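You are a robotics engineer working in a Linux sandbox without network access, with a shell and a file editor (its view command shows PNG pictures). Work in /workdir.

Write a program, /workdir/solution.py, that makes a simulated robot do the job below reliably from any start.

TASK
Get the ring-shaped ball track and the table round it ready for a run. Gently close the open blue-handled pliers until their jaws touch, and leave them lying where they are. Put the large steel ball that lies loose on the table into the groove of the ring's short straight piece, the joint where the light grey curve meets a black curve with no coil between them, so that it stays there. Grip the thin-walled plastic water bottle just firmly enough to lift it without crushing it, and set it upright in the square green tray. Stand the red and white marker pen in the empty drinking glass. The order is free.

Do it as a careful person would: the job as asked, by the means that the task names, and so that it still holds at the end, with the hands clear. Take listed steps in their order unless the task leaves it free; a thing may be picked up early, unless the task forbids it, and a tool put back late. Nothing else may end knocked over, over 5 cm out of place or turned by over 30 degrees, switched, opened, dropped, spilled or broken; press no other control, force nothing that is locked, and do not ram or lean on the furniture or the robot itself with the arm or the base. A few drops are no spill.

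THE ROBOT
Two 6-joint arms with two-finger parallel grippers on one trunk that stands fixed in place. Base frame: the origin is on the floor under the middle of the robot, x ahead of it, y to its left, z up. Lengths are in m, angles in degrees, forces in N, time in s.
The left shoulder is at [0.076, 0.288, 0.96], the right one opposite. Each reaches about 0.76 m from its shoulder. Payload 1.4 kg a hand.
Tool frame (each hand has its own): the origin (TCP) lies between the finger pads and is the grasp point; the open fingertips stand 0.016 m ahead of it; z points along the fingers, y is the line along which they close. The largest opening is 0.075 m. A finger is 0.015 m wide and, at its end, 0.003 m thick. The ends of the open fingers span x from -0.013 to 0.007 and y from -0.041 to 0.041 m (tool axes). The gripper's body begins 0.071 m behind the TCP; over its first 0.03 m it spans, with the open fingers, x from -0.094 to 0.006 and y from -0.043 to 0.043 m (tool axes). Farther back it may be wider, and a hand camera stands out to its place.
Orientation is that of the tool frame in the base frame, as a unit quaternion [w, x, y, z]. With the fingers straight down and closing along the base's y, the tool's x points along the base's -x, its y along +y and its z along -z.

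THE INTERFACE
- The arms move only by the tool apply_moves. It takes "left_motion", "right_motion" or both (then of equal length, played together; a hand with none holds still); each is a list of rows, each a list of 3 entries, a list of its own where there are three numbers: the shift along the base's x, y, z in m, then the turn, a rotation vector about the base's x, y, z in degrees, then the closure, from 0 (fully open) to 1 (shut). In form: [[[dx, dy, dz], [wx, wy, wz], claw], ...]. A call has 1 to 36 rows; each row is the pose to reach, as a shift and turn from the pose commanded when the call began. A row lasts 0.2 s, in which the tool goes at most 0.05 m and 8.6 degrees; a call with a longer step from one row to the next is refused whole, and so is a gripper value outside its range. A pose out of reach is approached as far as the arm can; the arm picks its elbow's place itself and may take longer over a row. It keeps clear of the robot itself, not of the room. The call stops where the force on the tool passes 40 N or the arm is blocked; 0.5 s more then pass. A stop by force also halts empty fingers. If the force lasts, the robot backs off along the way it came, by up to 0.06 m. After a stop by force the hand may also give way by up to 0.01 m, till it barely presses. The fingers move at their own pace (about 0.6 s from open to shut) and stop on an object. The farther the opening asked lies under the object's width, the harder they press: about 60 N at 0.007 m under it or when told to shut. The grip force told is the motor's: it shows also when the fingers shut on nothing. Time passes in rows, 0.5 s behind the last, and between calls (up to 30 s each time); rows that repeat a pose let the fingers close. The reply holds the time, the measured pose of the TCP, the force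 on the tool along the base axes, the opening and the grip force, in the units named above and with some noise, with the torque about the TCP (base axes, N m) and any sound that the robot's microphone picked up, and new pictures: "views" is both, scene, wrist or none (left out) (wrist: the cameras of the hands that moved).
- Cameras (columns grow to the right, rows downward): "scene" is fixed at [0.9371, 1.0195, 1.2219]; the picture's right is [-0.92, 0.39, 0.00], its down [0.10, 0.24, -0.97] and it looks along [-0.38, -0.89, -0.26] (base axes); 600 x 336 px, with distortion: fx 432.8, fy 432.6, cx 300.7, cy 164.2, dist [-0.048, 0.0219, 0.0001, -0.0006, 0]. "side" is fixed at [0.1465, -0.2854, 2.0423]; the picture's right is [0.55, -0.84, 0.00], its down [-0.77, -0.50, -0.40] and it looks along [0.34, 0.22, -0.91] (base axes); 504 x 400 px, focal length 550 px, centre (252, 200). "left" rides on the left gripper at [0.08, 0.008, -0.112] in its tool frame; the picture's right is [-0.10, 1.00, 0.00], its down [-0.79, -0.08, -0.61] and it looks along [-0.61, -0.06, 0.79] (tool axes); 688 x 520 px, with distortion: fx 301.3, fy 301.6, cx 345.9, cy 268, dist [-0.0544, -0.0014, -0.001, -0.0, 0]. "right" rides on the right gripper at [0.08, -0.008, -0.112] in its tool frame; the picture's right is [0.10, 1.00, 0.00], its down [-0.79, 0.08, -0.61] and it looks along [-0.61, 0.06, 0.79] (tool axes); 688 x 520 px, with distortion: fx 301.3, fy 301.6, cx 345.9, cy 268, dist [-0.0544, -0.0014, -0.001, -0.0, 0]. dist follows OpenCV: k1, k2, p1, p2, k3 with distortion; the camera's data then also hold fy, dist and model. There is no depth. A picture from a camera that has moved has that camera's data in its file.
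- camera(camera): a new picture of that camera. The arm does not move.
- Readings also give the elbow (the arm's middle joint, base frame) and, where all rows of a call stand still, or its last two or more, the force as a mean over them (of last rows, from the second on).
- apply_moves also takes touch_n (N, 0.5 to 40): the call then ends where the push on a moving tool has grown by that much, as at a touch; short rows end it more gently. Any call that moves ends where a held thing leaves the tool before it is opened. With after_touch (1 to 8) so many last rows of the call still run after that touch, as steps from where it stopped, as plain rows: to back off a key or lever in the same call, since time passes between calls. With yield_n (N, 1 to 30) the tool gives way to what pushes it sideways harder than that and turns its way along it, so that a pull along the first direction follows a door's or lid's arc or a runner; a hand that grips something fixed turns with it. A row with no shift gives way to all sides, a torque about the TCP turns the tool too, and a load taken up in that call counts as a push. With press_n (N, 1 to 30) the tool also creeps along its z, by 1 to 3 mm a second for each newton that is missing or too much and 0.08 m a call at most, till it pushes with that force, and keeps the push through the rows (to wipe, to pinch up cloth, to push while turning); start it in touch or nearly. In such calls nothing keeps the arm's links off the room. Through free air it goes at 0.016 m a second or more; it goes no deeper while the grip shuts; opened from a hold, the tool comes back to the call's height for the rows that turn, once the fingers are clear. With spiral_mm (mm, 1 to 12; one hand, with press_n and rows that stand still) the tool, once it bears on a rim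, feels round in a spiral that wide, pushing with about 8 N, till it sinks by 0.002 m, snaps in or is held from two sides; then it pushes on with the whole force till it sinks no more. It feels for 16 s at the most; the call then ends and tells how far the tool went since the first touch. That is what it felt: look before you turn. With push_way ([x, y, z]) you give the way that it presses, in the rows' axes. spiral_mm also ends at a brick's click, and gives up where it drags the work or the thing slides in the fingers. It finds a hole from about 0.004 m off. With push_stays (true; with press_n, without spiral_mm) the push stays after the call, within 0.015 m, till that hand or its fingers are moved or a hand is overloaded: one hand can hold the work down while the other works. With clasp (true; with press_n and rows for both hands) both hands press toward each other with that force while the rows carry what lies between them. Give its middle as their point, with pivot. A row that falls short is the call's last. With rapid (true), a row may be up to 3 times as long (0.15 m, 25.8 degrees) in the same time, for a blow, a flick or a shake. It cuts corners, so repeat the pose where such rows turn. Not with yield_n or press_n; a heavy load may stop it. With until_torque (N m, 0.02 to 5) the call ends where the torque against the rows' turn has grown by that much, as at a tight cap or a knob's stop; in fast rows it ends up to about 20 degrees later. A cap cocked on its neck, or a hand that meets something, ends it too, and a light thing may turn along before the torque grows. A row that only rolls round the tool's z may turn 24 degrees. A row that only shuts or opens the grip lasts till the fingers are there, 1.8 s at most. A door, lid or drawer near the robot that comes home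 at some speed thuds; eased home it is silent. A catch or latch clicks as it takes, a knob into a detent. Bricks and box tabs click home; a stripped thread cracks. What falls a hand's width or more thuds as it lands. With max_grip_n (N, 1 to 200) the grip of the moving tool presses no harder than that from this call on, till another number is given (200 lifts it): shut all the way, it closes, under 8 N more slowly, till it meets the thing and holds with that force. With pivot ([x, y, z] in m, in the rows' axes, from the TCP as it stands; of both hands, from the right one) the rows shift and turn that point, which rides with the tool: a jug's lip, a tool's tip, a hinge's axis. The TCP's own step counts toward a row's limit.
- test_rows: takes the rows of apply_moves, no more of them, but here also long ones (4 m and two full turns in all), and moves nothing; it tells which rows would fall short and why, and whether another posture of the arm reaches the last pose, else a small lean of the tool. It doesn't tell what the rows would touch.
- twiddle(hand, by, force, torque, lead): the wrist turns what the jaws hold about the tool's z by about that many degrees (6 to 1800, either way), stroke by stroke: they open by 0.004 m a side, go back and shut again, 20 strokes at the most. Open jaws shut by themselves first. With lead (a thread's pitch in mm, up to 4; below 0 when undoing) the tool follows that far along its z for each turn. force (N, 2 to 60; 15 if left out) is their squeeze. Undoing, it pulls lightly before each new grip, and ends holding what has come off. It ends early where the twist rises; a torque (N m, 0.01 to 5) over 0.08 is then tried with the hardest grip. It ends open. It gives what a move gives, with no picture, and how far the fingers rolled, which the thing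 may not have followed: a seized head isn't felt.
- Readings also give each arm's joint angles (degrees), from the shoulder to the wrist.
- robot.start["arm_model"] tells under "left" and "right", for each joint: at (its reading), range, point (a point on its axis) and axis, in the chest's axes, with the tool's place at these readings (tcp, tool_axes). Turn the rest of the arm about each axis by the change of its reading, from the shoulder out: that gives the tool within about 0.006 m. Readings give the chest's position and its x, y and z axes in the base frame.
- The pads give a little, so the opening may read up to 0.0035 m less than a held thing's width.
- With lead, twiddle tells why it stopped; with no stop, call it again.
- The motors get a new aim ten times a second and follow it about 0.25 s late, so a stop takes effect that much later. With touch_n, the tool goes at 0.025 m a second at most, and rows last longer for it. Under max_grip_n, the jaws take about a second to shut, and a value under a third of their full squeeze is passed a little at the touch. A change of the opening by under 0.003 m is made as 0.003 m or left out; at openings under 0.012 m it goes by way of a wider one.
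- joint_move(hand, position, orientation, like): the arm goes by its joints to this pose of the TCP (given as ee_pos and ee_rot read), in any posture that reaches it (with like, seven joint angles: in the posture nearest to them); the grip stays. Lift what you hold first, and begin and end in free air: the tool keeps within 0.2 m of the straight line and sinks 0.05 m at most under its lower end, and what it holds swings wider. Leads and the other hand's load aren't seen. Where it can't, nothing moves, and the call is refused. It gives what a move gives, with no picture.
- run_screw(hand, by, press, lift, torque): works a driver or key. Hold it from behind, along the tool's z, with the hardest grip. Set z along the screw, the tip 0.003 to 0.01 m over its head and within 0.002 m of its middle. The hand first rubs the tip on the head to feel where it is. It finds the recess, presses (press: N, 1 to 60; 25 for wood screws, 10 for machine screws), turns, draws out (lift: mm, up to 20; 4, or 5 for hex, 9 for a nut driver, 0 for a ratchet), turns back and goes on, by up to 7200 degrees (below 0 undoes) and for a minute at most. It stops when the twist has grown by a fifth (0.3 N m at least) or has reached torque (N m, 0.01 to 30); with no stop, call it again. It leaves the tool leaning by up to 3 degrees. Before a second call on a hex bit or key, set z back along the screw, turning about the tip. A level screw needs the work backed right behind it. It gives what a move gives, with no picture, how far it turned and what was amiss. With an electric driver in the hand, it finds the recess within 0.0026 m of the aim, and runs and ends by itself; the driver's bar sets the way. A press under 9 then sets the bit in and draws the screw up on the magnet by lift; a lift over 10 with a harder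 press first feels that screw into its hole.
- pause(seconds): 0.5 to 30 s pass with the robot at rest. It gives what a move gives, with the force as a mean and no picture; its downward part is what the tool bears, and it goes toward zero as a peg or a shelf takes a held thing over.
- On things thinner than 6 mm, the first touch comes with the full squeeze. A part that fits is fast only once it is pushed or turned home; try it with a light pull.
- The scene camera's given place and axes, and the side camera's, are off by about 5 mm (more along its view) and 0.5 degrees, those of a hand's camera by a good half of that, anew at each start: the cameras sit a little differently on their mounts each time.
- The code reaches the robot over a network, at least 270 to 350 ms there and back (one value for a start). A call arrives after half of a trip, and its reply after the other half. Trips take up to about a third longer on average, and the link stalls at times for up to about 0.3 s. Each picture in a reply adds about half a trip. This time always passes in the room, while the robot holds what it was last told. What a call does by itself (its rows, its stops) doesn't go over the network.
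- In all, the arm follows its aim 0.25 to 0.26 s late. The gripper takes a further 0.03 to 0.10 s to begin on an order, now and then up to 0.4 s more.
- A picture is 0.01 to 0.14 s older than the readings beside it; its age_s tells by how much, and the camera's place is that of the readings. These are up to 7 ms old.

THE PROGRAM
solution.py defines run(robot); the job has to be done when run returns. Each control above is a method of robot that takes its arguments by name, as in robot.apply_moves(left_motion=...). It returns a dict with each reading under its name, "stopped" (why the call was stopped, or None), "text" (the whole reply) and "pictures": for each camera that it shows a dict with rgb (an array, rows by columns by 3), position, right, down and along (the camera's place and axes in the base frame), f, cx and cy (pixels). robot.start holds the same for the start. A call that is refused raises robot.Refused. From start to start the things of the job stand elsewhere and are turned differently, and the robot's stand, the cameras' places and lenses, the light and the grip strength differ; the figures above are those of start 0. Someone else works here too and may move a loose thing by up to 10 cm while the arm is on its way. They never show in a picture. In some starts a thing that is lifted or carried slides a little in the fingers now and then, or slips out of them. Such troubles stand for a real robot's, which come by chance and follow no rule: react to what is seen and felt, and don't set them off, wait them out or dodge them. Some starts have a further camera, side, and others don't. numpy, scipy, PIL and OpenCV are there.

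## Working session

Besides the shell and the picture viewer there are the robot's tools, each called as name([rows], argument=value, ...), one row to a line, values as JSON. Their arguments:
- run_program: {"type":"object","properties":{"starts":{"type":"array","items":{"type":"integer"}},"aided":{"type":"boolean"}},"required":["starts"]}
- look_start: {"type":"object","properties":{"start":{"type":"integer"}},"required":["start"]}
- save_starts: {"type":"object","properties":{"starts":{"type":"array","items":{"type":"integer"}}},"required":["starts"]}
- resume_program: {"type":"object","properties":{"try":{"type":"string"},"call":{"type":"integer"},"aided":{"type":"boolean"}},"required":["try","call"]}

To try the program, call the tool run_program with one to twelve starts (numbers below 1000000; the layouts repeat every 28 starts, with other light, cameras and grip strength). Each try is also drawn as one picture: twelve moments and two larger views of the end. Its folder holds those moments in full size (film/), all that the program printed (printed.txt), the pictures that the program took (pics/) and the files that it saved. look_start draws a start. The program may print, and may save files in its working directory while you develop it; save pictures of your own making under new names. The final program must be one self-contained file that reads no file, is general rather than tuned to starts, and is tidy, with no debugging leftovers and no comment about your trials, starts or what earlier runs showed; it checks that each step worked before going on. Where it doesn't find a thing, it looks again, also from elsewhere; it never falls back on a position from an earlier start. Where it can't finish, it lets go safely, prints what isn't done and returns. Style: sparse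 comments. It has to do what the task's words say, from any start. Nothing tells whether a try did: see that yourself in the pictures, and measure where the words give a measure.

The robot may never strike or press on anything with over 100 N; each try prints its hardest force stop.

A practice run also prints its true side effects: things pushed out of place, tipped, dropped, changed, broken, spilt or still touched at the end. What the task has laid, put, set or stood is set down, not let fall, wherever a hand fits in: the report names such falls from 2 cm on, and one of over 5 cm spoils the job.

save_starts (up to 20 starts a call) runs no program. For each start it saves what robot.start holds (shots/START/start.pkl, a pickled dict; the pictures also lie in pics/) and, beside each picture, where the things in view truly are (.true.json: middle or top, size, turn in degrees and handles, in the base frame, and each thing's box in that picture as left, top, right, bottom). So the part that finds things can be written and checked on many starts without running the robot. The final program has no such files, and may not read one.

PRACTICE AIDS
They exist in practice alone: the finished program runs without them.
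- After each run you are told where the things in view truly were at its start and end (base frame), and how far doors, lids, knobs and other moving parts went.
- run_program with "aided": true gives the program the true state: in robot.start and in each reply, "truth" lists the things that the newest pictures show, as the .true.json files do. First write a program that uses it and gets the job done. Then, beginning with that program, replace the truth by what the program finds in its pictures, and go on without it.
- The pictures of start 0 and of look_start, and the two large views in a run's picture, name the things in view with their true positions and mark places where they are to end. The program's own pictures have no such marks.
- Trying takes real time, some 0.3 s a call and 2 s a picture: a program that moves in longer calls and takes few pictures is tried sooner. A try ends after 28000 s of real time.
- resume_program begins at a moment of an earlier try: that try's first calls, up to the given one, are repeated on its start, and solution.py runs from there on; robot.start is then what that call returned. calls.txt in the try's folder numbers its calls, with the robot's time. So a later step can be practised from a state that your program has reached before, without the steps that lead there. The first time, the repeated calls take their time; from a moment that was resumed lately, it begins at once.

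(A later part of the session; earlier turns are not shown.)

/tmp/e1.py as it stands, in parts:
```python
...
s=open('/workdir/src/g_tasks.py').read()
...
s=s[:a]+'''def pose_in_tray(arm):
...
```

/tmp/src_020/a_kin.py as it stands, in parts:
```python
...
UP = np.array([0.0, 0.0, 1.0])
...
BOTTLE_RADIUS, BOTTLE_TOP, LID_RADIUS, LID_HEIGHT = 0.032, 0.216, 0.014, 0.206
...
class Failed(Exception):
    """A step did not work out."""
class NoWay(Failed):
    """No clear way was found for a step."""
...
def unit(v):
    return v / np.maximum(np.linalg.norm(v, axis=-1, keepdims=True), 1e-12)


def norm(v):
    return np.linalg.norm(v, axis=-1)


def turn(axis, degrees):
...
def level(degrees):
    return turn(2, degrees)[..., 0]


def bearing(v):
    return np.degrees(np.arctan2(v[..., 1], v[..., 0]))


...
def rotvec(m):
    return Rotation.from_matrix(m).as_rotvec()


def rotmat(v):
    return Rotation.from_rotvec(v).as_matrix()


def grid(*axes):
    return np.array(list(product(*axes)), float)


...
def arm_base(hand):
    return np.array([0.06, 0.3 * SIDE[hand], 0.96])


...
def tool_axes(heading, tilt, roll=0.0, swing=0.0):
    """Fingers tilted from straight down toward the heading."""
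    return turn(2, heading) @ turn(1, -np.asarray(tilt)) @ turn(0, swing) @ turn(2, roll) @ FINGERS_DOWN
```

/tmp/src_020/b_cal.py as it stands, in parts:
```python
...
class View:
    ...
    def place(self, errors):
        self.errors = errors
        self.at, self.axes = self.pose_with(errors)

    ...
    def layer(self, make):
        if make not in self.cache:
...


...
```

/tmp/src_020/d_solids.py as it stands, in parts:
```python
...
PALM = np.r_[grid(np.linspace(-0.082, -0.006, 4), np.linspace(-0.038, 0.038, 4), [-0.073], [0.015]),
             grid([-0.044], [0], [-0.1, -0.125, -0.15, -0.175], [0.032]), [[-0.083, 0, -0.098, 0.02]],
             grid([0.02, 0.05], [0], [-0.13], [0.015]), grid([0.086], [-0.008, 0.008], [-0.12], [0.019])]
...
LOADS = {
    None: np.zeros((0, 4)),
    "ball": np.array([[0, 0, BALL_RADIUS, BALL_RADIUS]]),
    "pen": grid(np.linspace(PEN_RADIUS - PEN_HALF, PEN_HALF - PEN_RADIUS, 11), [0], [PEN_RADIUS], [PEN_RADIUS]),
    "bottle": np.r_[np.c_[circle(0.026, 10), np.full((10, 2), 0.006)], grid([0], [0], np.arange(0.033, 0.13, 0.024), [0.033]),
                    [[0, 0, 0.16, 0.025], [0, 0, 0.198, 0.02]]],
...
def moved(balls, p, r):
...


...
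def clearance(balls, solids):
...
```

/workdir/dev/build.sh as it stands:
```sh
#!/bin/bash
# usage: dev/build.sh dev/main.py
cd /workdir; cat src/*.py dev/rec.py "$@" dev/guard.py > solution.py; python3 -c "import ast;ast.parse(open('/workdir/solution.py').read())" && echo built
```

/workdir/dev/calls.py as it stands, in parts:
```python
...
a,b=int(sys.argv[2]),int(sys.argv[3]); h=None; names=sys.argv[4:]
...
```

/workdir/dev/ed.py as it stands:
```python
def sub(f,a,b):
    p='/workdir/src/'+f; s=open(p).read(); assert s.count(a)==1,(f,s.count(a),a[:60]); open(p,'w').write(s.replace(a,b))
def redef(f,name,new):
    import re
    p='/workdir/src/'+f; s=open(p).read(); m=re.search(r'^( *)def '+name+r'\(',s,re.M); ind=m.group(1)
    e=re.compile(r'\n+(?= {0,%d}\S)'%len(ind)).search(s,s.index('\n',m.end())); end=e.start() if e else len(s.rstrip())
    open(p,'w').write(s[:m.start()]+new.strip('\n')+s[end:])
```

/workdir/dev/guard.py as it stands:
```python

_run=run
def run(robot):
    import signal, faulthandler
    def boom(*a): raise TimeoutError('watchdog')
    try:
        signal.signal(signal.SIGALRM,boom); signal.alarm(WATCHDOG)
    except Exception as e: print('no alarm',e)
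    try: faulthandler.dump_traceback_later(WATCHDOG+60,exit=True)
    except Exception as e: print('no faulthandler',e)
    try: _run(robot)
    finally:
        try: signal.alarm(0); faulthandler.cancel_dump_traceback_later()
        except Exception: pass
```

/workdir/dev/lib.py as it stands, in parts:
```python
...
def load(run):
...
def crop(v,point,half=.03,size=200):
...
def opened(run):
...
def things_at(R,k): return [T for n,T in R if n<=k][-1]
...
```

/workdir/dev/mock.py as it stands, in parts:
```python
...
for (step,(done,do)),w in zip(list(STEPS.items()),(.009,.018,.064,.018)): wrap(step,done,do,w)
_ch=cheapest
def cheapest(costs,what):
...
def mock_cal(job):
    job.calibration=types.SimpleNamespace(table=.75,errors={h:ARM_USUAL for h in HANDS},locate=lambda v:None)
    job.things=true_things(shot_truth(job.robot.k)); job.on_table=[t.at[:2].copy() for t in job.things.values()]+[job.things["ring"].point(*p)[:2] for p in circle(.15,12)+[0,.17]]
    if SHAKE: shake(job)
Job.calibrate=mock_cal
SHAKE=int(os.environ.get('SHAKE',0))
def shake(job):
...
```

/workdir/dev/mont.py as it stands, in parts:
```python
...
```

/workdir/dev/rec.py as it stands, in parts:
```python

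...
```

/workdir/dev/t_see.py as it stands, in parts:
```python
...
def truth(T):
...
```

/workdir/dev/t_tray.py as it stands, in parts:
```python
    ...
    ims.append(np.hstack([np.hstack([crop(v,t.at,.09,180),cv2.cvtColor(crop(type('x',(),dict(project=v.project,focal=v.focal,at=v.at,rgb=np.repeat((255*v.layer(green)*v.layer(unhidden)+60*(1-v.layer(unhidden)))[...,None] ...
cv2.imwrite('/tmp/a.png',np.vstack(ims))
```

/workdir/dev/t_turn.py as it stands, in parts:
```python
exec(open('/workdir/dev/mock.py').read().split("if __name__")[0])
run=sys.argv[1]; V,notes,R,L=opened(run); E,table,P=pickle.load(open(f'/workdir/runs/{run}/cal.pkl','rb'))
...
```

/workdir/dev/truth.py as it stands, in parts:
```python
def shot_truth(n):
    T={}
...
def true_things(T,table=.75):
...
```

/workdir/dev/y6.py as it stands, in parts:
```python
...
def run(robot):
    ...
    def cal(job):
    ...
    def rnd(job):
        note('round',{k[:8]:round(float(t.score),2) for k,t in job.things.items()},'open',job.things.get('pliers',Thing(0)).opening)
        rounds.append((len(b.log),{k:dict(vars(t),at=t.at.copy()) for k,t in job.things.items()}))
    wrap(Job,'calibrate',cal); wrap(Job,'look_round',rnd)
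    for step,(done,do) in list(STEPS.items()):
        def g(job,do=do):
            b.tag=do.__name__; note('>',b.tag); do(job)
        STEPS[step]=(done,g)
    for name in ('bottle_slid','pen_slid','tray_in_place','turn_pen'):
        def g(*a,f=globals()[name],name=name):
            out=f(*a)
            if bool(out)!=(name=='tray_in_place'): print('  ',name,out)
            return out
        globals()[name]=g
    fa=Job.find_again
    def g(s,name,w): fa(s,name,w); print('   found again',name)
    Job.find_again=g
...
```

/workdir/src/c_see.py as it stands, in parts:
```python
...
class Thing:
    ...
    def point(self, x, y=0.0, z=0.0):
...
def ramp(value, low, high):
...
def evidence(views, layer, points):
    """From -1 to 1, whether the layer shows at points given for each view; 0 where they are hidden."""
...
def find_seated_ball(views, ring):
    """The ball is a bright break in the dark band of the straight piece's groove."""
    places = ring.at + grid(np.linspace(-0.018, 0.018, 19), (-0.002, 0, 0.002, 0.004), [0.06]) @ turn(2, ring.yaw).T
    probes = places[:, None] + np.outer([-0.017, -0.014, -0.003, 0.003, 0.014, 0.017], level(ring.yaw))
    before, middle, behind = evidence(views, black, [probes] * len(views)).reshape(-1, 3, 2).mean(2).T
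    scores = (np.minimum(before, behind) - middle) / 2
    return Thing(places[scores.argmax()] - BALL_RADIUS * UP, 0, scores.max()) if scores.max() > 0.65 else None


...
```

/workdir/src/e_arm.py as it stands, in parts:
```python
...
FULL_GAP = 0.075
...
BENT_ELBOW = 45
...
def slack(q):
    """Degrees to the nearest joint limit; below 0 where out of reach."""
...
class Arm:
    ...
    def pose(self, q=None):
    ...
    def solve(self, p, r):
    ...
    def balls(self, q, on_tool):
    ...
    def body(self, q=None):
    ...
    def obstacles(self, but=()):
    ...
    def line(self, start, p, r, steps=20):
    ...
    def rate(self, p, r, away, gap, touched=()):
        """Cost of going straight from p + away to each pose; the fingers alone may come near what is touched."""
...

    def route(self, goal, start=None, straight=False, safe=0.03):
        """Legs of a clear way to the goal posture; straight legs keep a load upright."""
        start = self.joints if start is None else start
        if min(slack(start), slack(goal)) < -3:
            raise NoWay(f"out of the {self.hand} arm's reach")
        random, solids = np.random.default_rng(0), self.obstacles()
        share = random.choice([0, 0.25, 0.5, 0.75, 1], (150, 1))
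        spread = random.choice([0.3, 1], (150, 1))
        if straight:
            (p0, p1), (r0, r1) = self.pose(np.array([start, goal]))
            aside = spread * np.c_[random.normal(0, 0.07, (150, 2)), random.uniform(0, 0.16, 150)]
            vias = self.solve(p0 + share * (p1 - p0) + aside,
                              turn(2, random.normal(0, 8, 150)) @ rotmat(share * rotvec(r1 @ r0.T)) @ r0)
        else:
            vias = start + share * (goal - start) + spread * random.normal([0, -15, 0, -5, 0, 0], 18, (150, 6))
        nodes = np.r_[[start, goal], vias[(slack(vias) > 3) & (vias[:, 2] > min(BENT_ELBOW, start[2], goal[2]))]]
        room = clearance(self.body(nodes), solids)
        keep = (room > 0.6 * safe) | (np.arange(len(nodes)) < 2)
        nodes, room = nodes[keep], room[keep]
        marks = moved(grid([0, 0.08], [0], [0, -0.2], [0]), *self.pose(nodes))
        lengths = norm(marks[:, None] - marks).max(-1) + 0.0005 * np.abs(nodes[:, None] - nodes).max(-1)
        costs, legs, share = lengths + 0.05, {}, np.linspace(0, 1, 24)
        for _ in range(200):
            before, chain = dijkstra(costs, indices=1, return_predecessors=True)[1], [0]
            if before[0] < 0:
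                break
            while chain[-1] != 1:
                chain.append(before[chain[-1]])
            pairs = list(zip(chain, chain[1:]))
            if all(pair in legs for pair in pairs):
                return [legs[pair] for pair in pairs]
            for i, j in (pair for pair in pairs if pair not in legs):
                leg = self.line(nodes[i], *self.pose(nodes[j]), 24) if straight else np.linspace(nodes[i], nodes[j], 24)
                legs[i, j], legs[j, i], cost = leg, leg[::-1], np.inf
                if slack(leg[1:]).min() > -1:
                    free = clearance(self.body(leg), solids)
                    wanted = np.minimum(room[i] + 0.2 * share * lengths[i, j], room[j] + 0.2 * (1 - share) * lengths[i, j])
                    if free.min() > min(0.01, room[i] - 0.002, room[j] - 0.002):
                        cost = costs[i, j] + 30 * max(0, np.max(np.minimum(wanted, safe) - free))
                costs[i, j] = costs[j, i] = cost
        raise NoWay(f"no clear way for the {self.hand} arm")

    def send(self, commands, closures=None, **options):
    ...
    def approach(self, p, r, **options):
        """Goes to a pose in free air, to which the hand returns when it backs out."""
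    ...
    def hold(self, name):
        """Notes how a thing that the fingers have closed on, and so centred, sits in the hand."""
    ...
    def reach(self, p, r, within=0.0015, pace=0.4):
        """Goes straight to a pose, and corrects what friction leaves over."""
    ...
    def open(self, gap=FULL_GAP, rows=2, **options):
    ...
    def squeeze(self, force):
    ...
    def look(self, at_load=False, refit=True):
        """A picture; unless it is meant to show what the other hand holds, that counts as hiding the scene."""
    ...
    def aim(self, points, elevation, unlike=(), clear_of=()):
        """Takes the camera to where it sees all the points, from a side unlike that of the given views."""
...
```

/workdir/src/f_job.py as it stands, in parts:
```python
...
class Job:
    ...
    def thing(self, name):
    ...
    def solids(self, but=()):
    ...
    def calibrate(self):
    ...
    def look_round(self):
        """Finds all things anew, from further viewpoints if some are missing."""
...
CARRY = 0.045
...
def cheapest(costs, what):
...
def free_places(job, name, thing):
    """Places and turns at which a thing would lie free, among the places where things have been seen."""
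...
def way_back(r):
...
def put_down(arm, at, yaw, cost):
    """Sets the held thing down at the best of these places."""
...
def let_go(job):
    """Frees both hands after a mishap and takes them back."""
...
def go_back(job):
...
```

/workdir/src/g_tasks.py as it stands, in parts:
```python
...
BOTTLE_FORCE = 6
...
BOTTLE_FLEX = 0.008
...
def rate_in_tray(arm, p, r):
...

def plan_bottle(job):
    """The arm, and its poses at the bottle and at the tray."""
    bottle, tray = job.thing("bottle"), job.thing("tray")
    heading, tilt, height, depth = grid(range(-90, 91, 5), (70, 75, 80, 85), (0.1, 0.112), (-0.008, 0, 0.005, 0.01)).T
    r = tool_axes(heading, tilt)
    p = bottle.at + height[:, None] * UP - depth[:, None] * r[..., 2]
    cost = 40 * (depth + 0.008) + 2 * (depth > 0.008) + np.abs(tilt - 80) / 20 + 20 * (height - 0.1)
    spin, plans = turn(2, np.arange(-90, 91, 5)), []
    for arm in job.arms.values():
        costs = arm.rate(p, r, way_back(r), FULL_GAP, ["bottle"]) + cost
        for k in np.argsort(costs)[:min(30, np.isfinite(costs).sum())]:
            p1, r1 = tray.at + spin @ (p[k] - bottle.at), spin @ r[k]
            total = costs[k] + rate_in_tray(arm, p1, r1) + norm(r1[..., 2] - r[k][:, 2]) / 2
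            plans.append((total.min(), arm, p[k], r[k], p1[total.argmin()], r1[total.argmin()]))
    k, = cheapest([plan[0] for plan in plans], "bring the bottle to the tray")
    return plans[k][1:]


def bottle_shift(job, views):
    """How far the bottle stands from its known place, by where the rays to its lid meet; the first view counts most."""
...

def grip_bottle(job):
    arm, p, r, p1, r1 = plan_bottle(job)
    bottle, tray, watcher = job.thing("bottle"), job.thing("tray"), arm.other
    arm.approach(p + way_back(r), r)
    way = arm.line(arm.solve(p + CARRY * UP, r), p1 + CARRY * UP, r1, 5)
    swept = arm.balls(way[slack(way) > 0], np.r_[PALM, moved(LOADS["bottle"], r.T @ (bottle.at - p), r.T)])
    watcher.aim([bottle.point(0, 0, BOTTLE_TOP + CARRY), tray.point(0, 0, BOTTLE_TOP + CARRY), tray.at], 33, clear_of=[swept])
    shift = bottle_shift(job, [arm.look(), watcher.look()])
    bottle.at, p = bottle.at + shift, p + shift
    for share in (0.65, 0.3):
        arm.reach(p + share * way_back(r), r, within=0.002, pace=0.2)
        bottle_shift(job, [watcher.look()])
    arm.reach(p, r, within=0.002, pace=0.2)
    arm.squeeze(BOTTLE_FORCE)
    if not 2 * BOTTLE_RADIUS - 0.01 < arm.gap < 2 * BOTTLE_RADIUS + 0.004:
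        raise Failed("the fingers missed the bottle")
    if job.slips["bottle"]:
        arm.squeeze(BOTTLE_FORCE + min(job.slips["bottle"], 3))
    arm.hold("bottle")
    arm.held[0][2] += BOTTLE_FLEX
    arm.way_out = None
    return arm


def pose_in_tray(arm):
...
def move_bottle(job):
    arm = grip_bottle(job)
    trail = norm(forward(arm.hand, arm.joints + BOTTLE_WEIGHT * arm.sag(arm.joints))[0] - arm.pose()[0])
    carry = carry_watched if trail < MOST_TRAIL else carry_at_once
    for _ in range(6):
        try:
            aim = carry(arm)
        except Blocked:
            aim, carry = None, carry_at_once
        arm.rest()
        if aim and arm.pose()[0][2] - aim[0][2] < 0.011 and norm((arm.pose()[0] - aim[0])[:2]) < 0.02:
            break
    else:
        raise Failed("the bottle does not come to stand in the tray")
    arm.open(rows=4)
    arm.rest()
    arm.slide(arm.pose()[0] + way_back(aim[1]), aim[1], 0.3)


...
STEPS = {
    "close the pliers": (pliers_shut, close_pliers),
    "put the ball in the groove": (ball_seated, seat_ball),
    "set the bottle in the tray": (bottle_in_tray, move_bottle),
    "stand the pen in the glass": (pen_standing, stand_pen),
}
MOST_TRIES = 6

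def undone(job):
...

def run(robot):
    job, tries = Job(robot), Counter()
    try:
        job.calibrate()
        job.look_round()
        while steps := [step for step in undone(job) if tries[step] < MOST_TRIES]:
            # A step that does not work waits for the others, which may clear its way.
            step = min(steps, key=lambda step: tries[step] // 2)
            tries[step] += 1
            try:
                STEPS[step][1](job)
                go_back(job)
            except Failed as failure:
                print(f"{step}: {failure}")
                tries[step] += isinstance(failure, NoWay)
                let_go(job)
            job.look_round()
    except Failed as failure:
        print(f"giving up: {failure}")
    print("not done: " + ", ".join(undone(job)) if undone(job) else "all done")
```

View /workdir/runs/023_start862136/film.png

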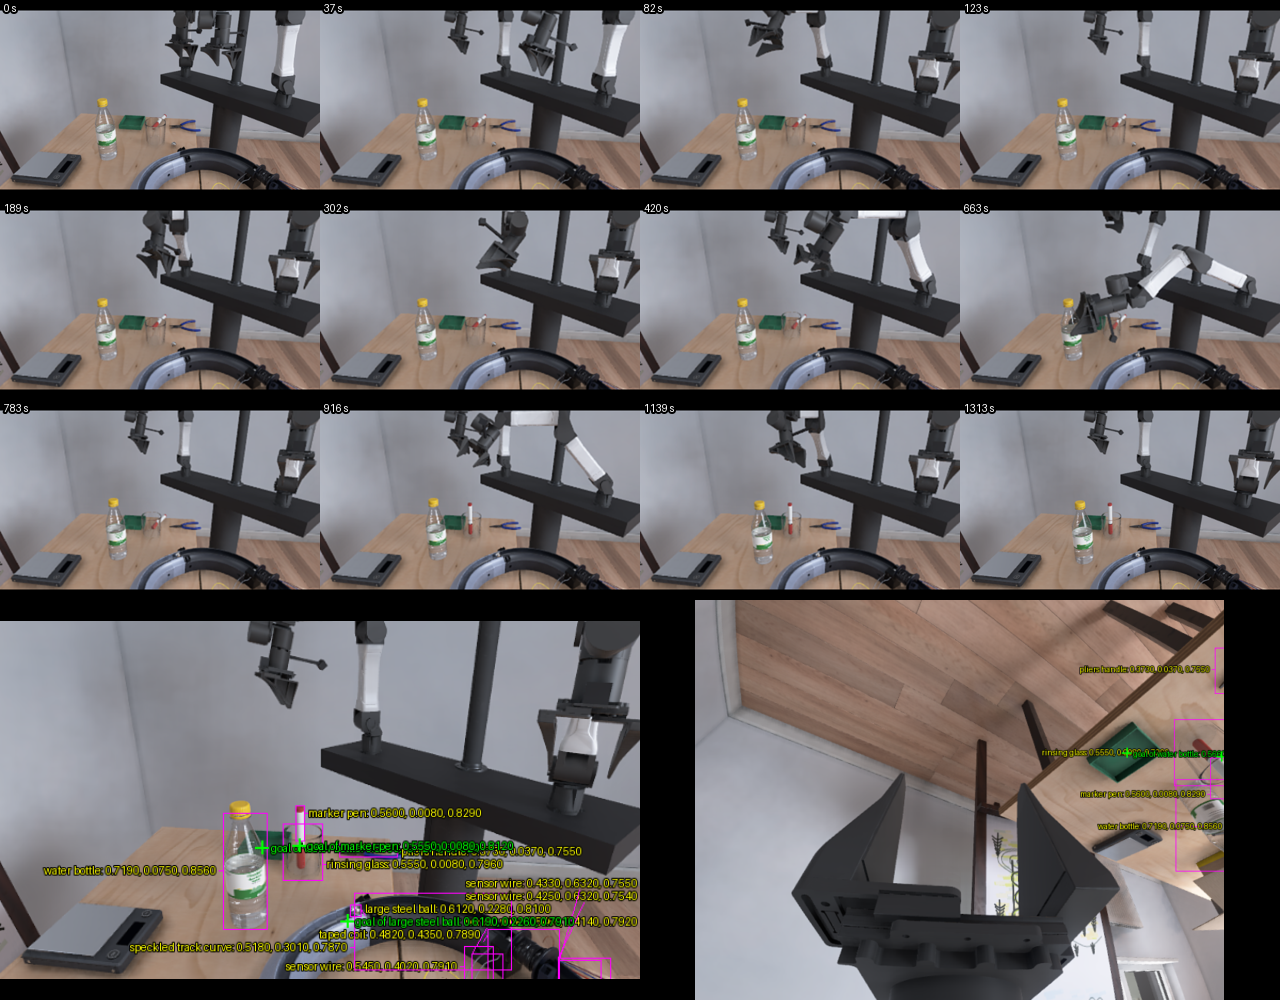

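```bash
cd /workdir; cat >> dev/lib.py <<'E'
def job_at(run,k):
    "a Job as it stood after the last round before call k (no robot)"
    import types
    V,N,R,L=opened(run); E,table,_=pickle.load(open(f'/workdir/runs/{run}/cal.pkl','rb'))
    job=Job(types.SimpleNamespace(start=L[k])); job.things=things_at(R,k)
    job.calibration=types.SimpleNamespace(table=table,errors=E)
    for h,a in job.arms.items(): a.errors=E[h]
    return job,V,L
E
cat > /tmp/t.py <<'E'
exec(open('/workdir/dev/lib.py').read())
job,V,L=job_at('023_start453869',196); b=job.things['bottle']; arm=job.arms['right']; print(b.at,arm.errors[15:],job.things['tray'].at)
for tilt in (75,80,85,90,95):
  for height in (.1,.112,.118):
    out=[]
    for depth in (0,.005,.01,.013):
        r=tool_axes(np.arange(-20,41,1.),tilt); p=b.at+height*UP-depth*r[...,2]; q=arm.solve(p,r); k=slack(q).argmax()
        out.append('%5.1f'%slack(q)[k])
    q=arm.solve(p[k]-.03*r[k][:,2],r[k])
    print(tilt,height,*out,'room %.3f'%clearance(arm.balls(q,PALM),job.solids()),'heading',k-20)
job,V,L=job_at('023_start862136',392); arm,p,r,p1,r1=plan_bottle(job)
print(arm.hand,p,r[:,2],p1,r1[:,2],arm.solve(p,r),arm.solve(p1,r1)); print({k:t.at for k,t in job.things.items()})
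for h in (.045,.08,.12,.16,.2):
    way=arm.line(arm.solve(p+h*UP,r),p1+h*UP,r1,12)
    print(h,slack(way).round(),(1e3*clearance(arm.balls(way,PALM),job.solids(but=['bottle']))).round())
E
OMP_NUM_THREADS=1 python3 /tmp/t.py;  python3 dev/calls.py 023_start862136 410 428 'water bottle'
```

```text
[ 0.8169 -0.1755  0.7466] [-0.3524 -1.8151  2.4053] [ 0.6036 -0.1644  0.7466]
75 0.1 -99.0 -99.0 -99.0 -99.0 room nan heading -20
75 0.112 -99.0 -99.0 -99.0 -99.0 room nan heading -20
75 0.118 -99.0 -99.0 -99.0 -99.0 room nan heading -20
80 0.1 -99.0 -99.0 -99.0   7.0 room 0.005 heading 10
80 0.112 -99.0 -99.0 -99.0   8.9 room 0.017 heading 10
80 0.118 -99.0 -99.0 -99.0   9.5 room 0.023 heading 10
85 0.1 -99.0 -99.0  11.4  16.5 room -0.009 heading 10
85 0.112 -99.0 -99.0  13.6  18.2 room 0.002 heading 10
85 0.118 -99.0 -99.0  14.5  18.8 room 0.008 heading 10
90 0.1 -99.0 -99.0  14.8  19.1 room -0.010 heading 10
90 0.112 -99.0   8.1  17.4  21.1 room -0.008 heading 10
90 0.118 -99.0  10.0  18.4  22.0 room -0.004 heading 10
95 0.1 -99.0 -99.0  13.1  17.6 room -0.019 heading 10
95 0.112 -99.0   7.1  16.7  20.5 room -0.007 heading 10
95 0.118 -99.0   9.8  18.1  21.7 room -0.006 heading 10
left [0.7308 0.0426 0.8604] [ 0.8529 -0.4924 -0.1736] [ 0.5688 -0.1278  0.8604] [ 0.8529 -0.4924 -0.1736] [-18.3648  67.5133  62.9995 -31.3773 -12.1894  -1.411 ] [-43.1843  56.8126  85.7829 -43.2957  12.2471   2.9667]
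{'ring': array([0.6216, 0.228 , 0.7484]), 'tray': array([ 0.5688, -0.1278,  0.7484]), 'bottle': array([0.7308, 0.0426, 0.7484]), 'glass': array([0.5595, 0.0075, 0.7484]), 'standing pen': array([0.5595, 0.0075, 0.7484]), 'pliers': array([0.4224, 0.027 , 0.7484]), 'seated ball': array([0.6193, 0.2264, 0.7994])}
0.045 [49. 53. 57. 56. 55. 54. 53. 52. 52. 51. 51. 51.] [ 43.  29.   9. -10. -16. -17. -18. -16.   1.  20.  40.  60.]
0.08 [47. 52. 56. 59. 60. 59. 58. 57. 57. 57. 56. 56.] [58. 41. 26. 17.  9. 12. 17. 17. 22. 34. 50. 68.]
0.12 [43. 48. 52. 56. 58. 61. 63. 64. 64. 63. 63. 63.] [68. 54. 41. 30. 25. 26. 31. 40. 54. 66. 77. 91.]
0.16 [37. 42. 47. 50. 54. 56. 58. 60. 61. 62. 63. 63.] [ 90.  79.  69.  62.  59.  60.  63.  69.  79.  92. 107. 111.]
0.2 [27. 34. 39. 43. 46. 49. 51. 53. 55. 56. 56. 56.] [ 97. 101. 104. 100.  98.  98. 100. 104. 112. 113. 113. 113.]
410 camer r t0   p [ 322.1 -231.6 1179.6] g75.0/0 F [ 0 -1  1]  [([0.726, 0.042, 0.856], 0)] 
411 apply l t1020 11 [ 15.9 -13.1  -8.1] p [721.4  42.9 867.4] g75.0/0 F [-7  2  1]  [([0.726, 0.042, 0.856], 0)] 
413 apply l t1024 4 [0. 0. 0.] p [721.4  43.3 864.2] g61.9/10 F [-3  2  2]  [([0.726, 0.042, 0.856], 0)] 
414 apply l t1026 4 [0. 0. 0.] p [721.5  43.3 864.2] g61.9/9 F [-2  2  0]  [([0.726, 0.042, 0.857], 0)] 
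415 apply l t1027 4 [0. 0. 0.] p [721.5  43.2 864.2] g61.9/9 F [-3  1  1]  [([0.726, 0.042, 0.857], 0)] 
416 apply l t1031 16 [-13.1   9.   77.2] p [701.7  53.  893.1] g61.9/9 F [ 8 -2 -6]  [([0.704, 0.048, 0.882], 2)] 
418 camer r t0   p [ 321.7 -231.2 1179.7] g75.0/0 F [0 0 1]  [([0.704, 0.049, 0.882], 2)] 
419 apply l t1045 36 [  6.9  23.9 -76. ] p [714.   75.5 864.4] g61.9/8 F [-4  2  0]  [([0.718, 0.074, 0.857], 1)] 
420 apply l t1047 4 [0. 0. 0.] p [714.1  75.6 864.5] g74.8/0 F [-1  1  1]  [([0.721, 0.074, 0.856], 0)] 
421 apply l t1052 18 [-68.6  16.6   5.9] p [646.5  92.1 857.5] g74.8/0 F [ 4  0 -3]  [([0.721, 0.074, 0.856], 0)] 
422 apply l t1053 4 [0. 0. 0.] p [646.5  92.  857.5] g74.8/0 F [ 4 -1 -2]  [([0.721, 0.074, 0.856], 0)] 
423 apply r t1055 4 [0. 0. 0.] p [ 321.6 -231.  1179.8] g75.0/0 F [ 0 -1  1]  [([0.721, 0.074, 0.856], 0)] 
424 apply l t1058 14 [-70.4 210.9  59.3] p [575.  300.4 917.9] g74.8/0 F [ 1 -1 -2]  [([0.721, 0.074, 0.856], 0)] 
425 apply l t1062 14 [-259.6   90.8  106.8] p [ 316.3  392.6 1030. ] g74.8/0 F [ 0 -2 -1]  [([0.721, 0.074, 0.856], 0)] 
426 apply r t1066 16 [  -3.1 -166.6 -150.2] p [ 318.1 -394.6 1031. ] g75.0/0 F [-2  1 -2]  [([0.721, 0.074, 0.856], 0)] 
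427 joint l t1067   p [ 316.4  392.7 1030.1] g74.8/0 F [-2 -1 -3]  [([0.721, 0.074, 0.856], 0)] 
```

```bash
cd /workdir; cat > /tmp/t.py <<'E'
exec(open('/workdir/dev/lib.py').read())
job,V,L=job_at('023_start862136',414); arm=job.arms['left']; arm.hold('bottle'); arm.held[0][2]+=BOTTLE_FLEX; job.reading=L[418]
p,r=pose_in_tray(arm); goal=arm.solve(p+CARRY*UP,r); print(p,r[:,2],arm.pose()[0],arm.pose()[1][:,2])
sol=arm.obstacles()
for h in (0,.045,.08,.12,.16):
    way=arm.line(arm.solve(arm.pose()[0]+h*UP,arm.pose()[1]),p+(h+CARRY)*UP,r,12)
    print(h,(1e3*clearance(arm.body(way),sol[:-1])).round(),(1e3*clearance(arm.body(way),sol[-1:])).round())
try: print(len(arm.route(goal,straight=True,safe=.015)))
except Failed as e: print(e)
exec(open('/workdir/dev/truth.py').read())
print([(n,round(min(norm(true_things(shot_truth(n))['bottle'].at[:2]-[.06,s*.3]) for s in(1,-1)),3)) for n in range(28)])
E
OMP_NUM_THREADS=1 python3 /tmp/t.py; cat > /tmp/v.py <<'E'
exec(open('/workdir/dev/lib.py').read())
ims=[]
for run,k in (('023_start209144',343),('023_start453869',227),('023_start862136',247)):
    V,N,R,L=opened(run); T=things_at(R,k); k0=[n for n,_ in R if n<k][-1]
    views=[V[j] for j in sorted(V) if k0<j<k and V[j].tag=='round'][:6]
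    ring=T['ring']; places = ring.at + grid(np.linspace(-0.018, 0.018, 19), (-0.002, 0, 0.002, 0.004), [0.06]) @ turn(2, ring.yaw).T
    probes = places[:, None] + np.outer([-0.017, -0.014, -0.003, 0.003, 0.014, 0.017], level(ring.yaw))
    e=evidence(views, black, [probes] * len(views)).reshape(-1, 3, 2).mean(2); s=(np.minimum(e[:,0],e[:,2])-e[:,1])/2; print(run,s.max(),e[s.argmax()],[v.support for v in views])
    ims.append(np.hstack([crop(v,ring.point(0,0,.055),.04,200) for v in views]))
    ims.append(np.hstack([crop(type('x',(),dict(project=v.project,focal=v.focal,at=v.at,rgb=np.repeat((255*v.layer(black))[...,None],3,2).astype(np.uint8)))(),ring.point(0,0,.055),.04,200) for v in views]))
cv2.imwrite('/tmp/a.png',np.vstack(ims[:4]))
E
python3 /tmp/v.py
```

```text
[ 0.5559 -0.1203  0.8616] [ 0.852  -0.4929 -0.1763] [0.7032 0.0528 0.8871] [ 0.8377 -0.4918 -0.2376]
0 [25. 12. 10.  3. -6. -7. -3.  4. 17. 23. 25. 33.] [361. 349. 338. 326. 315. 297. 278. 260. 242. 224. 207. 191.]
0.045 [59. 45. 29. 16.  8.  7. 14. 23. 28. 37. 50. 65.] [355. 343. 330. 318. 298. 278. 258. 238. 219. 200. 181. 163.]
0.08 [62. 45. 29. 17.  9.  9. 14. 27. 43. 51. 62. 76.] [350. 337. 324. 308. 287. 266. 245. 225. 205. 185. 165. 146.]
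0.12 [65. 50. 36. 27. 24. 25. 30. 39. 53. 67. 82. 98.] [345. 330. 315. 300. 278. 257. 236. 215. 194. 173. 153. 133.]
0.16 [ 84.  74.  66.  62.  62.  63.  66.  72.  81.  93. 105. 117.] [339. 324. 310. 293. 275. 253. 232. 211. 190. 169. 148. 128.]
2
[(0, np.float64(0.685)), (1, np.float64(0.68)), (2, np.float64(0.615)), (3, np.float64(0.76)), (4, np.float64(0.74)), (5, np.float64(0.721)), (6, np.float64(0.726)), (7, np.float64(0.739)), (8, np.float64(0.693)), (9, np.float64(0.687)), (10, np.float64(0.605)), (11, np.float64(0.722)), (12, np.float64(0.71)), (13, np.float64(0.723)), (14, np.float64(0.693)), (15, np.float64(0.685)), (16, np.float64(0.748)), (17, np.float64(0.76)), (18, np.float64(0.7)), (19, np.float64(0.726)), (20, np.float64(0.718)), (21, np.float64(0.772)), (22, np.float64(0.746)), (23, np.float64(0.752)), (24, np.float64(0.732)), (25, np.float64(0.716)), (26, np.float64(0.719)), (27, np.float64(0.725))]
023_start209144 0.6213292 [ 0.8378 -0.9562  0.2865] [np.int64(746), np.int64(766), np.int64(1215), np.int64(673), np.int64(409), np.int64(858)]
023_start453869 0.8584881 [ 0.8402 -0.9524  0.7646] [np.int64(926), np.int64(977), np.int64(1416), np.int64(891), np.int64(647), np.int64(871)]
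023_start862136 0.95140946 [ 0.9524 -0.9524  0.9504] [np.int64(1075), np.int64(1034), np.int64(1526), np.int64(846), np.int64(521), np.int64(886)]
```

View /tmp/a.png

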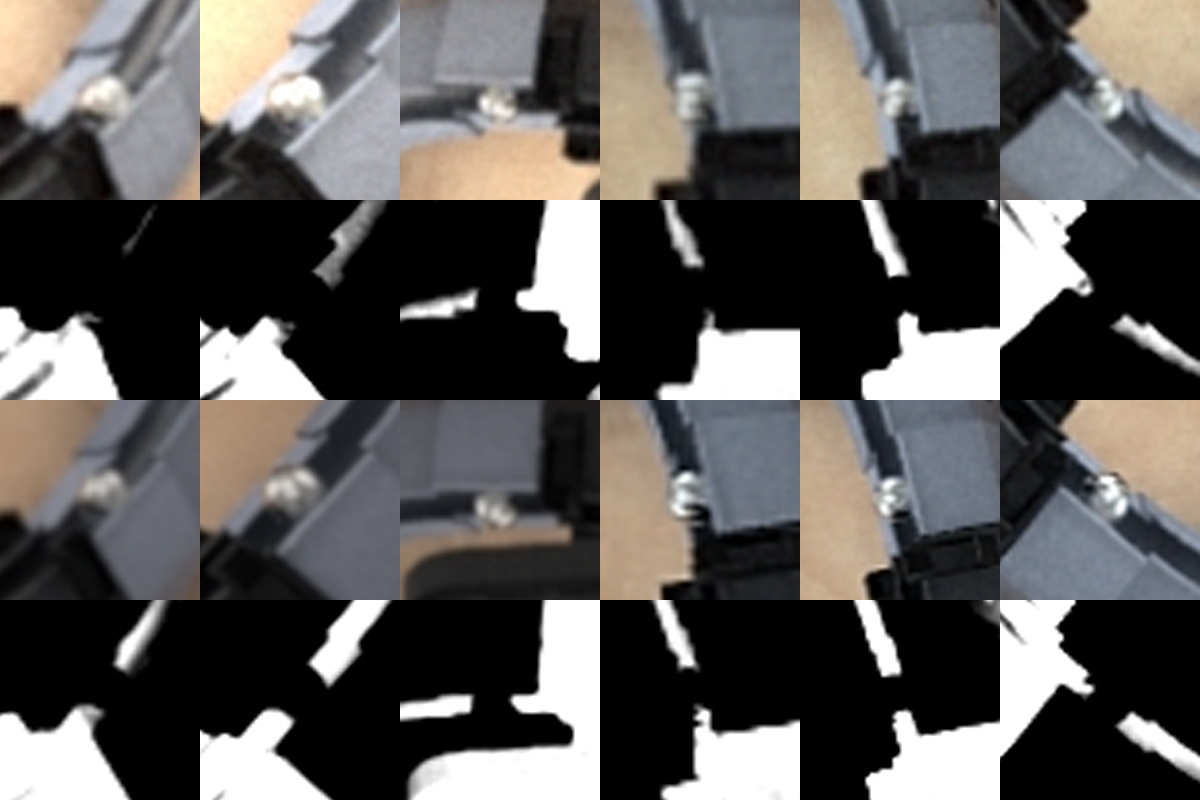

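```bash
cd /workdir; cat > dev/t_seat.py <<'E'
exec(open('/workdir/dev/lib.py').read())
def mk(a,b):
    def f(view): return ramp(view.layer(tint)[1],a,b)
    return f
LS=[black,mk(-.3,-.8),mk(-.2,-.6),mk(-.1,-.7)]
out=[]
for run in sys.argv[1:]:
    V,N,R,L=opened(run); row=[]
    for n in (0,1,len(R)-2,len(R)-1):
        k,T=R[n]; k0=R[n-1][0] if n else 0
        views=[V[j] for j in sorted(V) if k0<=j<k and V[j].tag=='round'][:6]
        ring=T['ring']; places = ring.at + grid(np.linspace(-0.018, 0.018, 19), (-0.002, 0, 0.002, 0.004), [0.06]) @ turn(2, ring.yaw).T
        probes = places[:, None] + np.outer([-0.017, -0.014, -0.003, 0.003, 0.014, 0.017], level(ring.yaw)); S=[]
        for layer in LS:
            e=evidence(views, layer, [probes] * len(views)).reshape(-1, 3, 2).mean(2); S.append(((np.minimum(e[:,0],e[:,2])-e[:,1])/2).max())
        row.append(S)
    row=np.array(row); out.append(np.r_[row[:2].max(0),row[2:].min(0)])
out=np.array(out); print(np.sort(out,0).round(2))
E
OMP_NUM_THREADS=1 python3 dev/t_seat.py $(cd runs; ls -d 021* 023*)
```

```text
[[0.04 0.02 0.03 0.02 0.57 0.73 0.76 0.76]
 [0.05 0.03 0.03 0.02 0.67 0.78 0.84 0.84]
 [0.05 0.04 0.04 0.03 0.74 0.83 0.89 0.88]
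 [0.05 0.05 0.04 0.03 0.76 0.84 0.92 0.9 ]
 [0.06 0.05 0.04 0.04 0.76 0.87 0.94 0.91]
 [0.06 0.05 0.05 0.04 0.79 0.89 0.94 0.92]
 [0.08 0.06 0.05 0.04 0.8  0.9  0.94 0.92]
 [0.09 0.06 0.05 0.04 0.83 0.93 0.94 0.93]
 [0.09 0.06 0.05 0.05 0.86 0.94 0.95 0.93]
 [0.1  0.06 0.05 0.05 0.87 0.94 0.95 0.93]
 [0.1  0.06 0.05 0.05 0.87 0.94 0.95 0.94]
 [0.1  0.07 0.05 0.05 0.89 0.94 0.95 0.94]
 [0.11 0.07 0.05 0.05 0.9  0.95 0.95 0.94]
 [0.11 0.07 0.05 0.05 0.92 0.95 0.95 0.94]
 [0.11 0.07 0.06 0.05 0.92 0.95 0.95 0.94]
 [0.11 0.07 0.06 0.05 0.92 0.95 0.95 0.94]
 [0.11 0.07 0.06 0.05 0.93 0.95 0.95 0.95]
 [0.12 0.08 0.07 0.06 0.93 0.95 0.95 0.95]
 [0.12 0.08 0.07 0.06 0.94 0.95 0.95 0.95]
 [0.12 0.09 0.07 0.06 0.94 0.95 0.95 0.95]
 [0.13 0.09 0.09 0.06 0.94 0.95 0.95 0.95]
 [0.13 0.09 0.09 0.08 0.95 0.95 0.96 0.95]
 [0.15 0.1  0.11 0.09 0.95 0.96 0.96 0.95]
 [0.15 0.11 0.11 0.11 0.96 0.96 0.96 0.95]]
```

```bash
cd /workdir; cat > /tmp/e.py <<'E'
exec(open('/workdir/dev/ed.py').read())
sub('c_see.py','scores.max() > 0.65 else None','scores.max() > 0.35 else None')
s=open('/workdir/src/e_arm.py').read()
a=s.index('    def route('); b=s.index('        marks = moved(grid([0, 0.08]')
s=s[:a]+'''    def route(self, goal, start=None, straight=False, safe=0.03):
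        """Legs of a clear way to the goal posture; straight legs keep a load upright."""
        start = self.joints if start is None else start
        if min(slack(start), slack(goal)) < -3:
            raise NoWay(f"out of the {self.hand} arm's reach")
        random = np.random.default_rng(0)
        for count, spreads in [(150, [0.3, 1])] + 5 * [(25, [1, 1.4])]:
            share, spread = random.choice([0, 0.25, 0.5, 0.75, 1], (count, 1)), random.choice(spreads, (count, 1))
            if straight:
                (p0, p1), (r0, r1) = self.pose(np.array([start, goal]))
                aside = spread * np.c_[random.normal(0, 0.07, (count, 2)), random.uniform(0, 0.16, count)]
                vias = self.solve(p0 + share * (p1 - p0) + aside,
                                  turn(2, random.normal(0, 8, count)) @ rotmat(share * rotvec(r1 @ r0.T)) @ r0)
            else:
                vias = start + share * (goal - start) + spread * random.normal([0, -15, 0, -5, 0, 0], 18, (count, 6))
            vias = vias[(slack(vias) > 3) & (vias[:, 2] > min(BENT_ELBOW, start[2], goal[2]))]
            if legs := self.connect(np.r_[[start, goal], vias], straight, safe):
                return legs
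        raise NoWay(f"no clear way for the {self.hand} arm")

    def connect(self, nodes, straight, safe):
        """Legs of a short way from the first posture to the second, by way of the others; a leg is checked when needed."""
        solids = self.obstacles()
        room = clearance(self.body(nodes), solids)
        keep = (room > 0.6 * safe) | (np.arange(len(nodes)) < 2)
        nodes, room = nodes[keep], room[keep]
'''+s[b:]
s=s.replace('''                costs[i, j] = costs[j, i] = cost
        raise NoWay(f"no clear way for the {self.hand} arm")
''','''                costs[i, j] = costs[j, i] = cost
        return None
''')
open('/workdir/src/e_arm.py','w').write(s)

redef('g_tasks.py','plan_bottle','''
def plan_bottle(job):
    """The cost, the arm, and its poses at the bottle and at the tray."""
    bottle, tray = job.thing("bottle"), job.thing("tray")
    heading, tilt, height, depth = grid(range(-90, 91, 5), (70, 75, 80, 85), (0.1, 0.112), (-0.008, 0, 0.005, 0.01)).T
    r = tool_axes(heading, tilt)
    p = bottle.at + height[:, None] * UP - depth[:, None] * r[..., 2]
    cost = 40 * (depth + 0.008) + 2 * (depth > 0.008) + np.abs(tilt - 80) / 20 + 20 * (height - 0.1)
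    spin, plans = turn(2, np.arange(-90, 91, 5)), [(np.inf,)]
    for arm in job.arms.values():
        costs = arm.rate(p, r, way_back(r), FULL_GAP, ["bottle"]) + cost
        for k in np.argsort(costs)[:min(30, np.isfinite(costs).sum())]:
            p1, r1 = tray.at + spin @ (p[k] - bottle.at), spin @ r[k]
            total = costs[k] + rate_in_tray(arm, p1, r1) + norm(r1[..., 2] - r[k][:, 2]) / 2
            plans.append((total.min(), arm, p[k], r[k], p1[total.argmin()], r1[total.argmin()]))
    return min(plans, key=lambda plan: plan[0])
''')
redef('g_tasks.py','grip_bottle','''
def grip_bottle(arm, p, r, radius, places, clear_of):
    """Closes the fingers on the bottle, while the other hand watches it and the places it is to go to."""
    job, watcher = arm.job, arm.other
    bottle = job.thing("bottle")
    arm.approach(p + way_back(r), r)
    watcher.aim([bottle.point(0, 0, BOTTLE_TOP + CARRY)] + places, 33, clear_of=clear_of)
    shift = bottle_shift(job, [arm.look(), watcher.look()])
    bottle.at, p = bottle.at + shift, p + shift
    for share in (0.65, 0.3):
        arm.reach(p + share * way_back(r), r, within=0.002, pace=0.2)
        bottle_shift(job, [watcher.look()])
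    arm.reach(p, r, within=0.002, pace=0.2)
    arm.squeeze(BOTTLE_FORCE)
    if not 2 * radius - 0.01 < arm.gap < 2 * radius + 0.006:
        raise Failed("the fingers missed the bottle")
    if job.slips["bottle"]:
        arm.squeeze(BOTTLE_FORCE + min(job.slips["bottle"], 3))
    arm.hold("bottle")
    arm.held[0][2] += BOTTLE_FLEX
    arm.way_out = None


def fetch_bottle(job, least):
    """Takes the bottle by its lid to where its body is easier to grip; False if no place makes it cost less than least."""
    bottle, arms = job.thing("bottle"), list(job.arms.values())
    at, yaw, effort = free_places(job, "bottle", bottle)
    places, which = np.unique(at, axis=0, return_inverse=True)
    r = tool_axes(bearing(places - arm_base("right")), 80)
    later = job.arms["right"].rate(places + 0.1 * UP, r, way_back(r), FULL_GAP, ["bottle"])[which.ravel()]
    heading, tilt, depth = grid(range(-90, 91, 5), range(60, 96, 5), (-0.004, 0.002, 0.008)).T
    r = tool_axes(heading, tilt)
    p = bottle.point(0, 0, LID_HEIGHT) - depth[:, None] * r[..., 2]
    costs = np.array([arm.rate(p, r, way_back(r), FULL_GAP, ["bottle"]) + np.abs(tilt - 85) / 30 + 60 * depth for arm in arms])
    if costs.min() == np.inf or np.min(later, initial=np.inf) > least:
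        return False
    hand, k = cheapest(costs, "fetch the bottle")
    grip_bottle(arms[hand], p[k], r[k], LID_RADIUS, [bottle.at], [])
    put_down(arms[hand], at, yaw, later + effort)
    return True
''')
sub('g_tasks.py','''    arm = grip_bottle(job)
''','''    cost, *plan = plan_bottle(job)
    if cost > 4.5 and fetch_bottle(job, cost - 2):
        return
    cheapest([cost], "bring the bottle to the tray")
    (arm, p, r, p1, r1), tray = plan, job.thing("tray")
    way = arm.line(arm.solve(p + CARRY * UP, r), p1 + CARRY * UP, r1, 5)
    swept = arm.balls(way[slack(way) > 0], np.r_[PALM, moved(LOADS["bottle"], r.T @ (job.thing("bottle").at - p), r.T)])
    grip_bottle(arm, p, r, BOTTLE_RADIUS, [tray.point(0, 0, BOTTLE_TOP + CARRY), tray.at], [swept])
''')
E
python3 /tmp/e.py; sed -n '/^STEPS/,$p' src/g_tasks.py | head -3
```

```text
STEPS = {
    "close the pliers": (pliers_shut, close_pliers),
    "put the ball in the groove": (ball_seated, seat_ball),
```

```bash
cd /workdir; cat > /tmp/e.py <<'E'
exec(open('/workdir/dev/ed.py').read())
redef('g_tasks.py','fetch_bottle','''
def fetch_bottle(job):
    """Takes the bottle by its lid to where its body is easier to grip; False if there is no such place."""
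    bottle, arms = job.thing("bottle"), list(job.arms.values())
    carrier = min(arms, key=lambda arm: norm(arm_base(arm.hand) - job.thing("tray").at))
    at, yaw, effort = free_places(job, "bottle", bottle)
    places, which = np.unique(at, axis=0, return_inverse=True)
    r = tool_axes(bearing(places - arm_base(carrier.hand)), 80)
    later = carrier.rate(places + 0.1 * UP, r, way_back(r), FULL_GAP, ["bottle"])[which.ravel()]
    good = later < np.min(later[effort < 0.01], initial=np.inf) - 1.5
    heading, tilt, depth = grid(range(-90, 91, 5), range(60, 96, 5), (-0.004, 0.002, 0.008)).T
    r = tool_axes(heading, tilt)
    p = bottle.point(0, 0, LID_HEIGHT) - depth[:, None] * r[..., 2]
    costs = np.array([arm.rate(p, r, way_back(r), FULL_GAP, ["bottle"]) + np.abs(tilt - 85) / 30 + 60 * depth for arm in arms])
    if costs.min() == np.inf or not good.any():
        return False
    hand, k = cheapest(costs, "fetch the bottle")
    grip_bottle(arms[hand], p[k], r[k], LID_RADIUS, [bottle.at], [])
    put_down(arms[hand], at[good], yaw[good], (later + effort)[good])
    return True
''')
sub('g_tasks.py','fetch_bottle(job, cost - 2)','fetch_bottle(job)')
sub('g_tasks.py','MOST_TRIES = 6','MOST_TRIES = 8')
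redef('g_tasks.py','run','''
def run(robot):
    job, tries, stuck = Job(robot), Counter(), Counter()
    try:
        job.calibrate()
        job.look_round()
        while steps := [step for step in undone(job) if tries[step] < MOST_TRIES and stuck[step] < 3]:
            # A step that finds no way waits for the others, which may clear one.
            step = min(steps, key=lambda step: stuck[step])
            tries[step] += 1
            try:
                STEPS[step][1](job)
                go_back(job)
            except Failed as failure:
                print(f"{step}: {failure}")
                stuck[step] += isinstance(failure, NoWay)
                let_go(job)
            job.look_round()
    except Failed as failure:
        print(f"giving up: {failure}")
    print("not done: " + ", ".join(undone(job)) if undone(job) else "all done")
''')
E
python3 /tmp/e.py; python3 - <<'E'
s=open('/workdir/dev/mock.py').read()
s=s.replace("_ch=cheapest","""_gb=grip_bottle
def grip_bottle(arm,p,r,radius,*a):
    M.width=2*radius; q=arm.solve(p,r); b=arm.job.thing('bottle').at
    M.note+='(%s d%.0f h%.0f t%.0f e%.0f)'%(arm.hand[0],1e3*(b-p)[:2]@unit(r[:2,2]),1e3*(p-b)[2],np.degrees(np.arccos(-r[2,2])),q[2]); _gb(arm,p,r,radius,*a)
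_ch=cheapest""")
s=s.replace("    if SHAKE: shake(job)","    if SHAKE: shake(job)\n    job.things['bottle'].at[0]+=float(os.environ.get('FAR',0))")
open('/workdir/dev/mock.py','w').write(s)
E
export OMP_NUM_THREADS=1; (python3 dev/mock.py 3 16 17 21 22 23 > /tmp/m0.txt 2>&1 &) ; FAR=.008 python3 dev/mock.py 3 16 17 21 22 23 2>&1 | sed 's/.*seat_ball[^|]*|//'; sleep 3; echo; sed 's/.*seat_ball[^|]*|//' /tmp/m0.txt
```

```text
 move_bottle r1.8 (r d8 h205 t95 e48)1.3 1s | move_bottle 0.6 (r d0 h112 t80 e109)0.0 2s | stand_pen r3.3 1.8 3s | stand_pen l1.1 0.3 2s | all done calls 156
 move_bottle l1.5 (l d8 h207 t85 e49)3.2 3s | move_bottle 0.8 (r d0 h112 t80 e97)0.0 4s | stand_pen l1.1 0.1 3s | all done calls 135
 move_bottle r1.8 (r d8 h205 t95 e47)5.2 2s | move_bottle 0.6 (r d0 h112 t80 e90)0.0 3s | stand_pen r3.3 0.9 2s | all done calls 154
 move_bottle r3.1 (r d8 h205 t95 e36)1.9 1s | move_bottle 0.6 (r d0 h112 t80 e114)0.0 3s | stand_pen l2.2 0.1 3s | all done calls 142
 move_bottle 3.2 (r d5 h113 t75 e37)0.0 1s | stand_pen r2.4 0.7 3s | all done calls 117
 move_bottle 4.4 (r d5 h113 t80 e39)0.1 1s | stand_pen r2.9 1.8 3s | stand_pen r1.5 0.5 1s | all done calls 144

 move_bottle 4.2 (r d5 h113 t75 e30)0.1 1s | stand_pen r3.3 1.8 3s | stand_pen l1.1 0.3 2s | all done calls 141
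 move_bottle 3.5 (l d5 h113 t80 e42)0.1 3s | stand_pen l1.1 0.1 4s | all done calls 117
 move_bottle 4.0 (r d5 h113 t80 e30)0.1 1s | stand_pen r3.3 0.9 2s | all done calls 134
 move_bottle r2.2 (r d8 h205 t95 e43)1.9 1s | move_bottle 0.6 (r d0 h112 t80 e116)0.0 3s | stand_pen l2.2 0.1 3s | all done calls 144
 move_bottle 2.3 (r d5 h113 t75 e45)0.0 1s | stand_pen r2.4 0.7 3s | all done calls 117
 move_bottle 3.6 (r d5 h113 t80 e46)0.1 1s | stand_pen r2.9 1.8 3s | stand_pen r1.5 0.5 1s | all done calls 143
```

```bash
cd /workdir; cat > /tmp/e.py <<'E'
exec(open('/workdir/dev/ed.py').read())
sub('g_tasks.py','places + 0.1 * UP','places + 0.112 * UP')
sub('g_tasks.py','cost > 4.5 and','cost > 3.5 and')
E
python3 /tmp/e.py; sed -i "s/'tray_in_place','turn_pen'/'tray_in_place','turn_pen','fetch_bottle'/" dev/y6.py
export OMP_NUM_THREADS=1; (SHAKE=1 timeout 500 python3 dev/mock.py > /tmp/m0.txt 2>&1 &) ; SHAKE=2 timeout 500 python3 dev/mock.py > /tmp/m1.txt 2>&1; sleep 20; cat /tmp/m0.txt /tmp/m1.txt | grep -c 'all done'; cat /tmp/m0.txt /tmp/m1.txt | grep -E 'no |not done|SHORT|Error' | cut -c1-420
```

```text
55
3 [bottle [0.02 0.05]] | close_plier r1.0 0s | seat_ball l2.9 1s | move_bottle 0s | set the bottle in the tray: no way to bring the bottle to the tray | stand_pen r3.3 1.8 3s | stand_pen l1.0 0.3 2s | move_bottle 0s | set the bottle in the tray: no way to bring the bottle to the tray | move_bottle 0s | set the bottle in the tray: no way to bring the bottle to the tray | not done: set the bottle in the tray calls 113
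```

```bash
cd /workdir; dev/build.sh dev/y6.py; python3 -c "
import random; random.seed(6)
print([28*random.randrange(50,35000)+l for l in (21,21,3,17,23,4,5,13,18,20)])"
```

```text
built
[149261, 891457, 481463, 68981, 2235, 268524, 864309, 686153, 587486, 41572]
```

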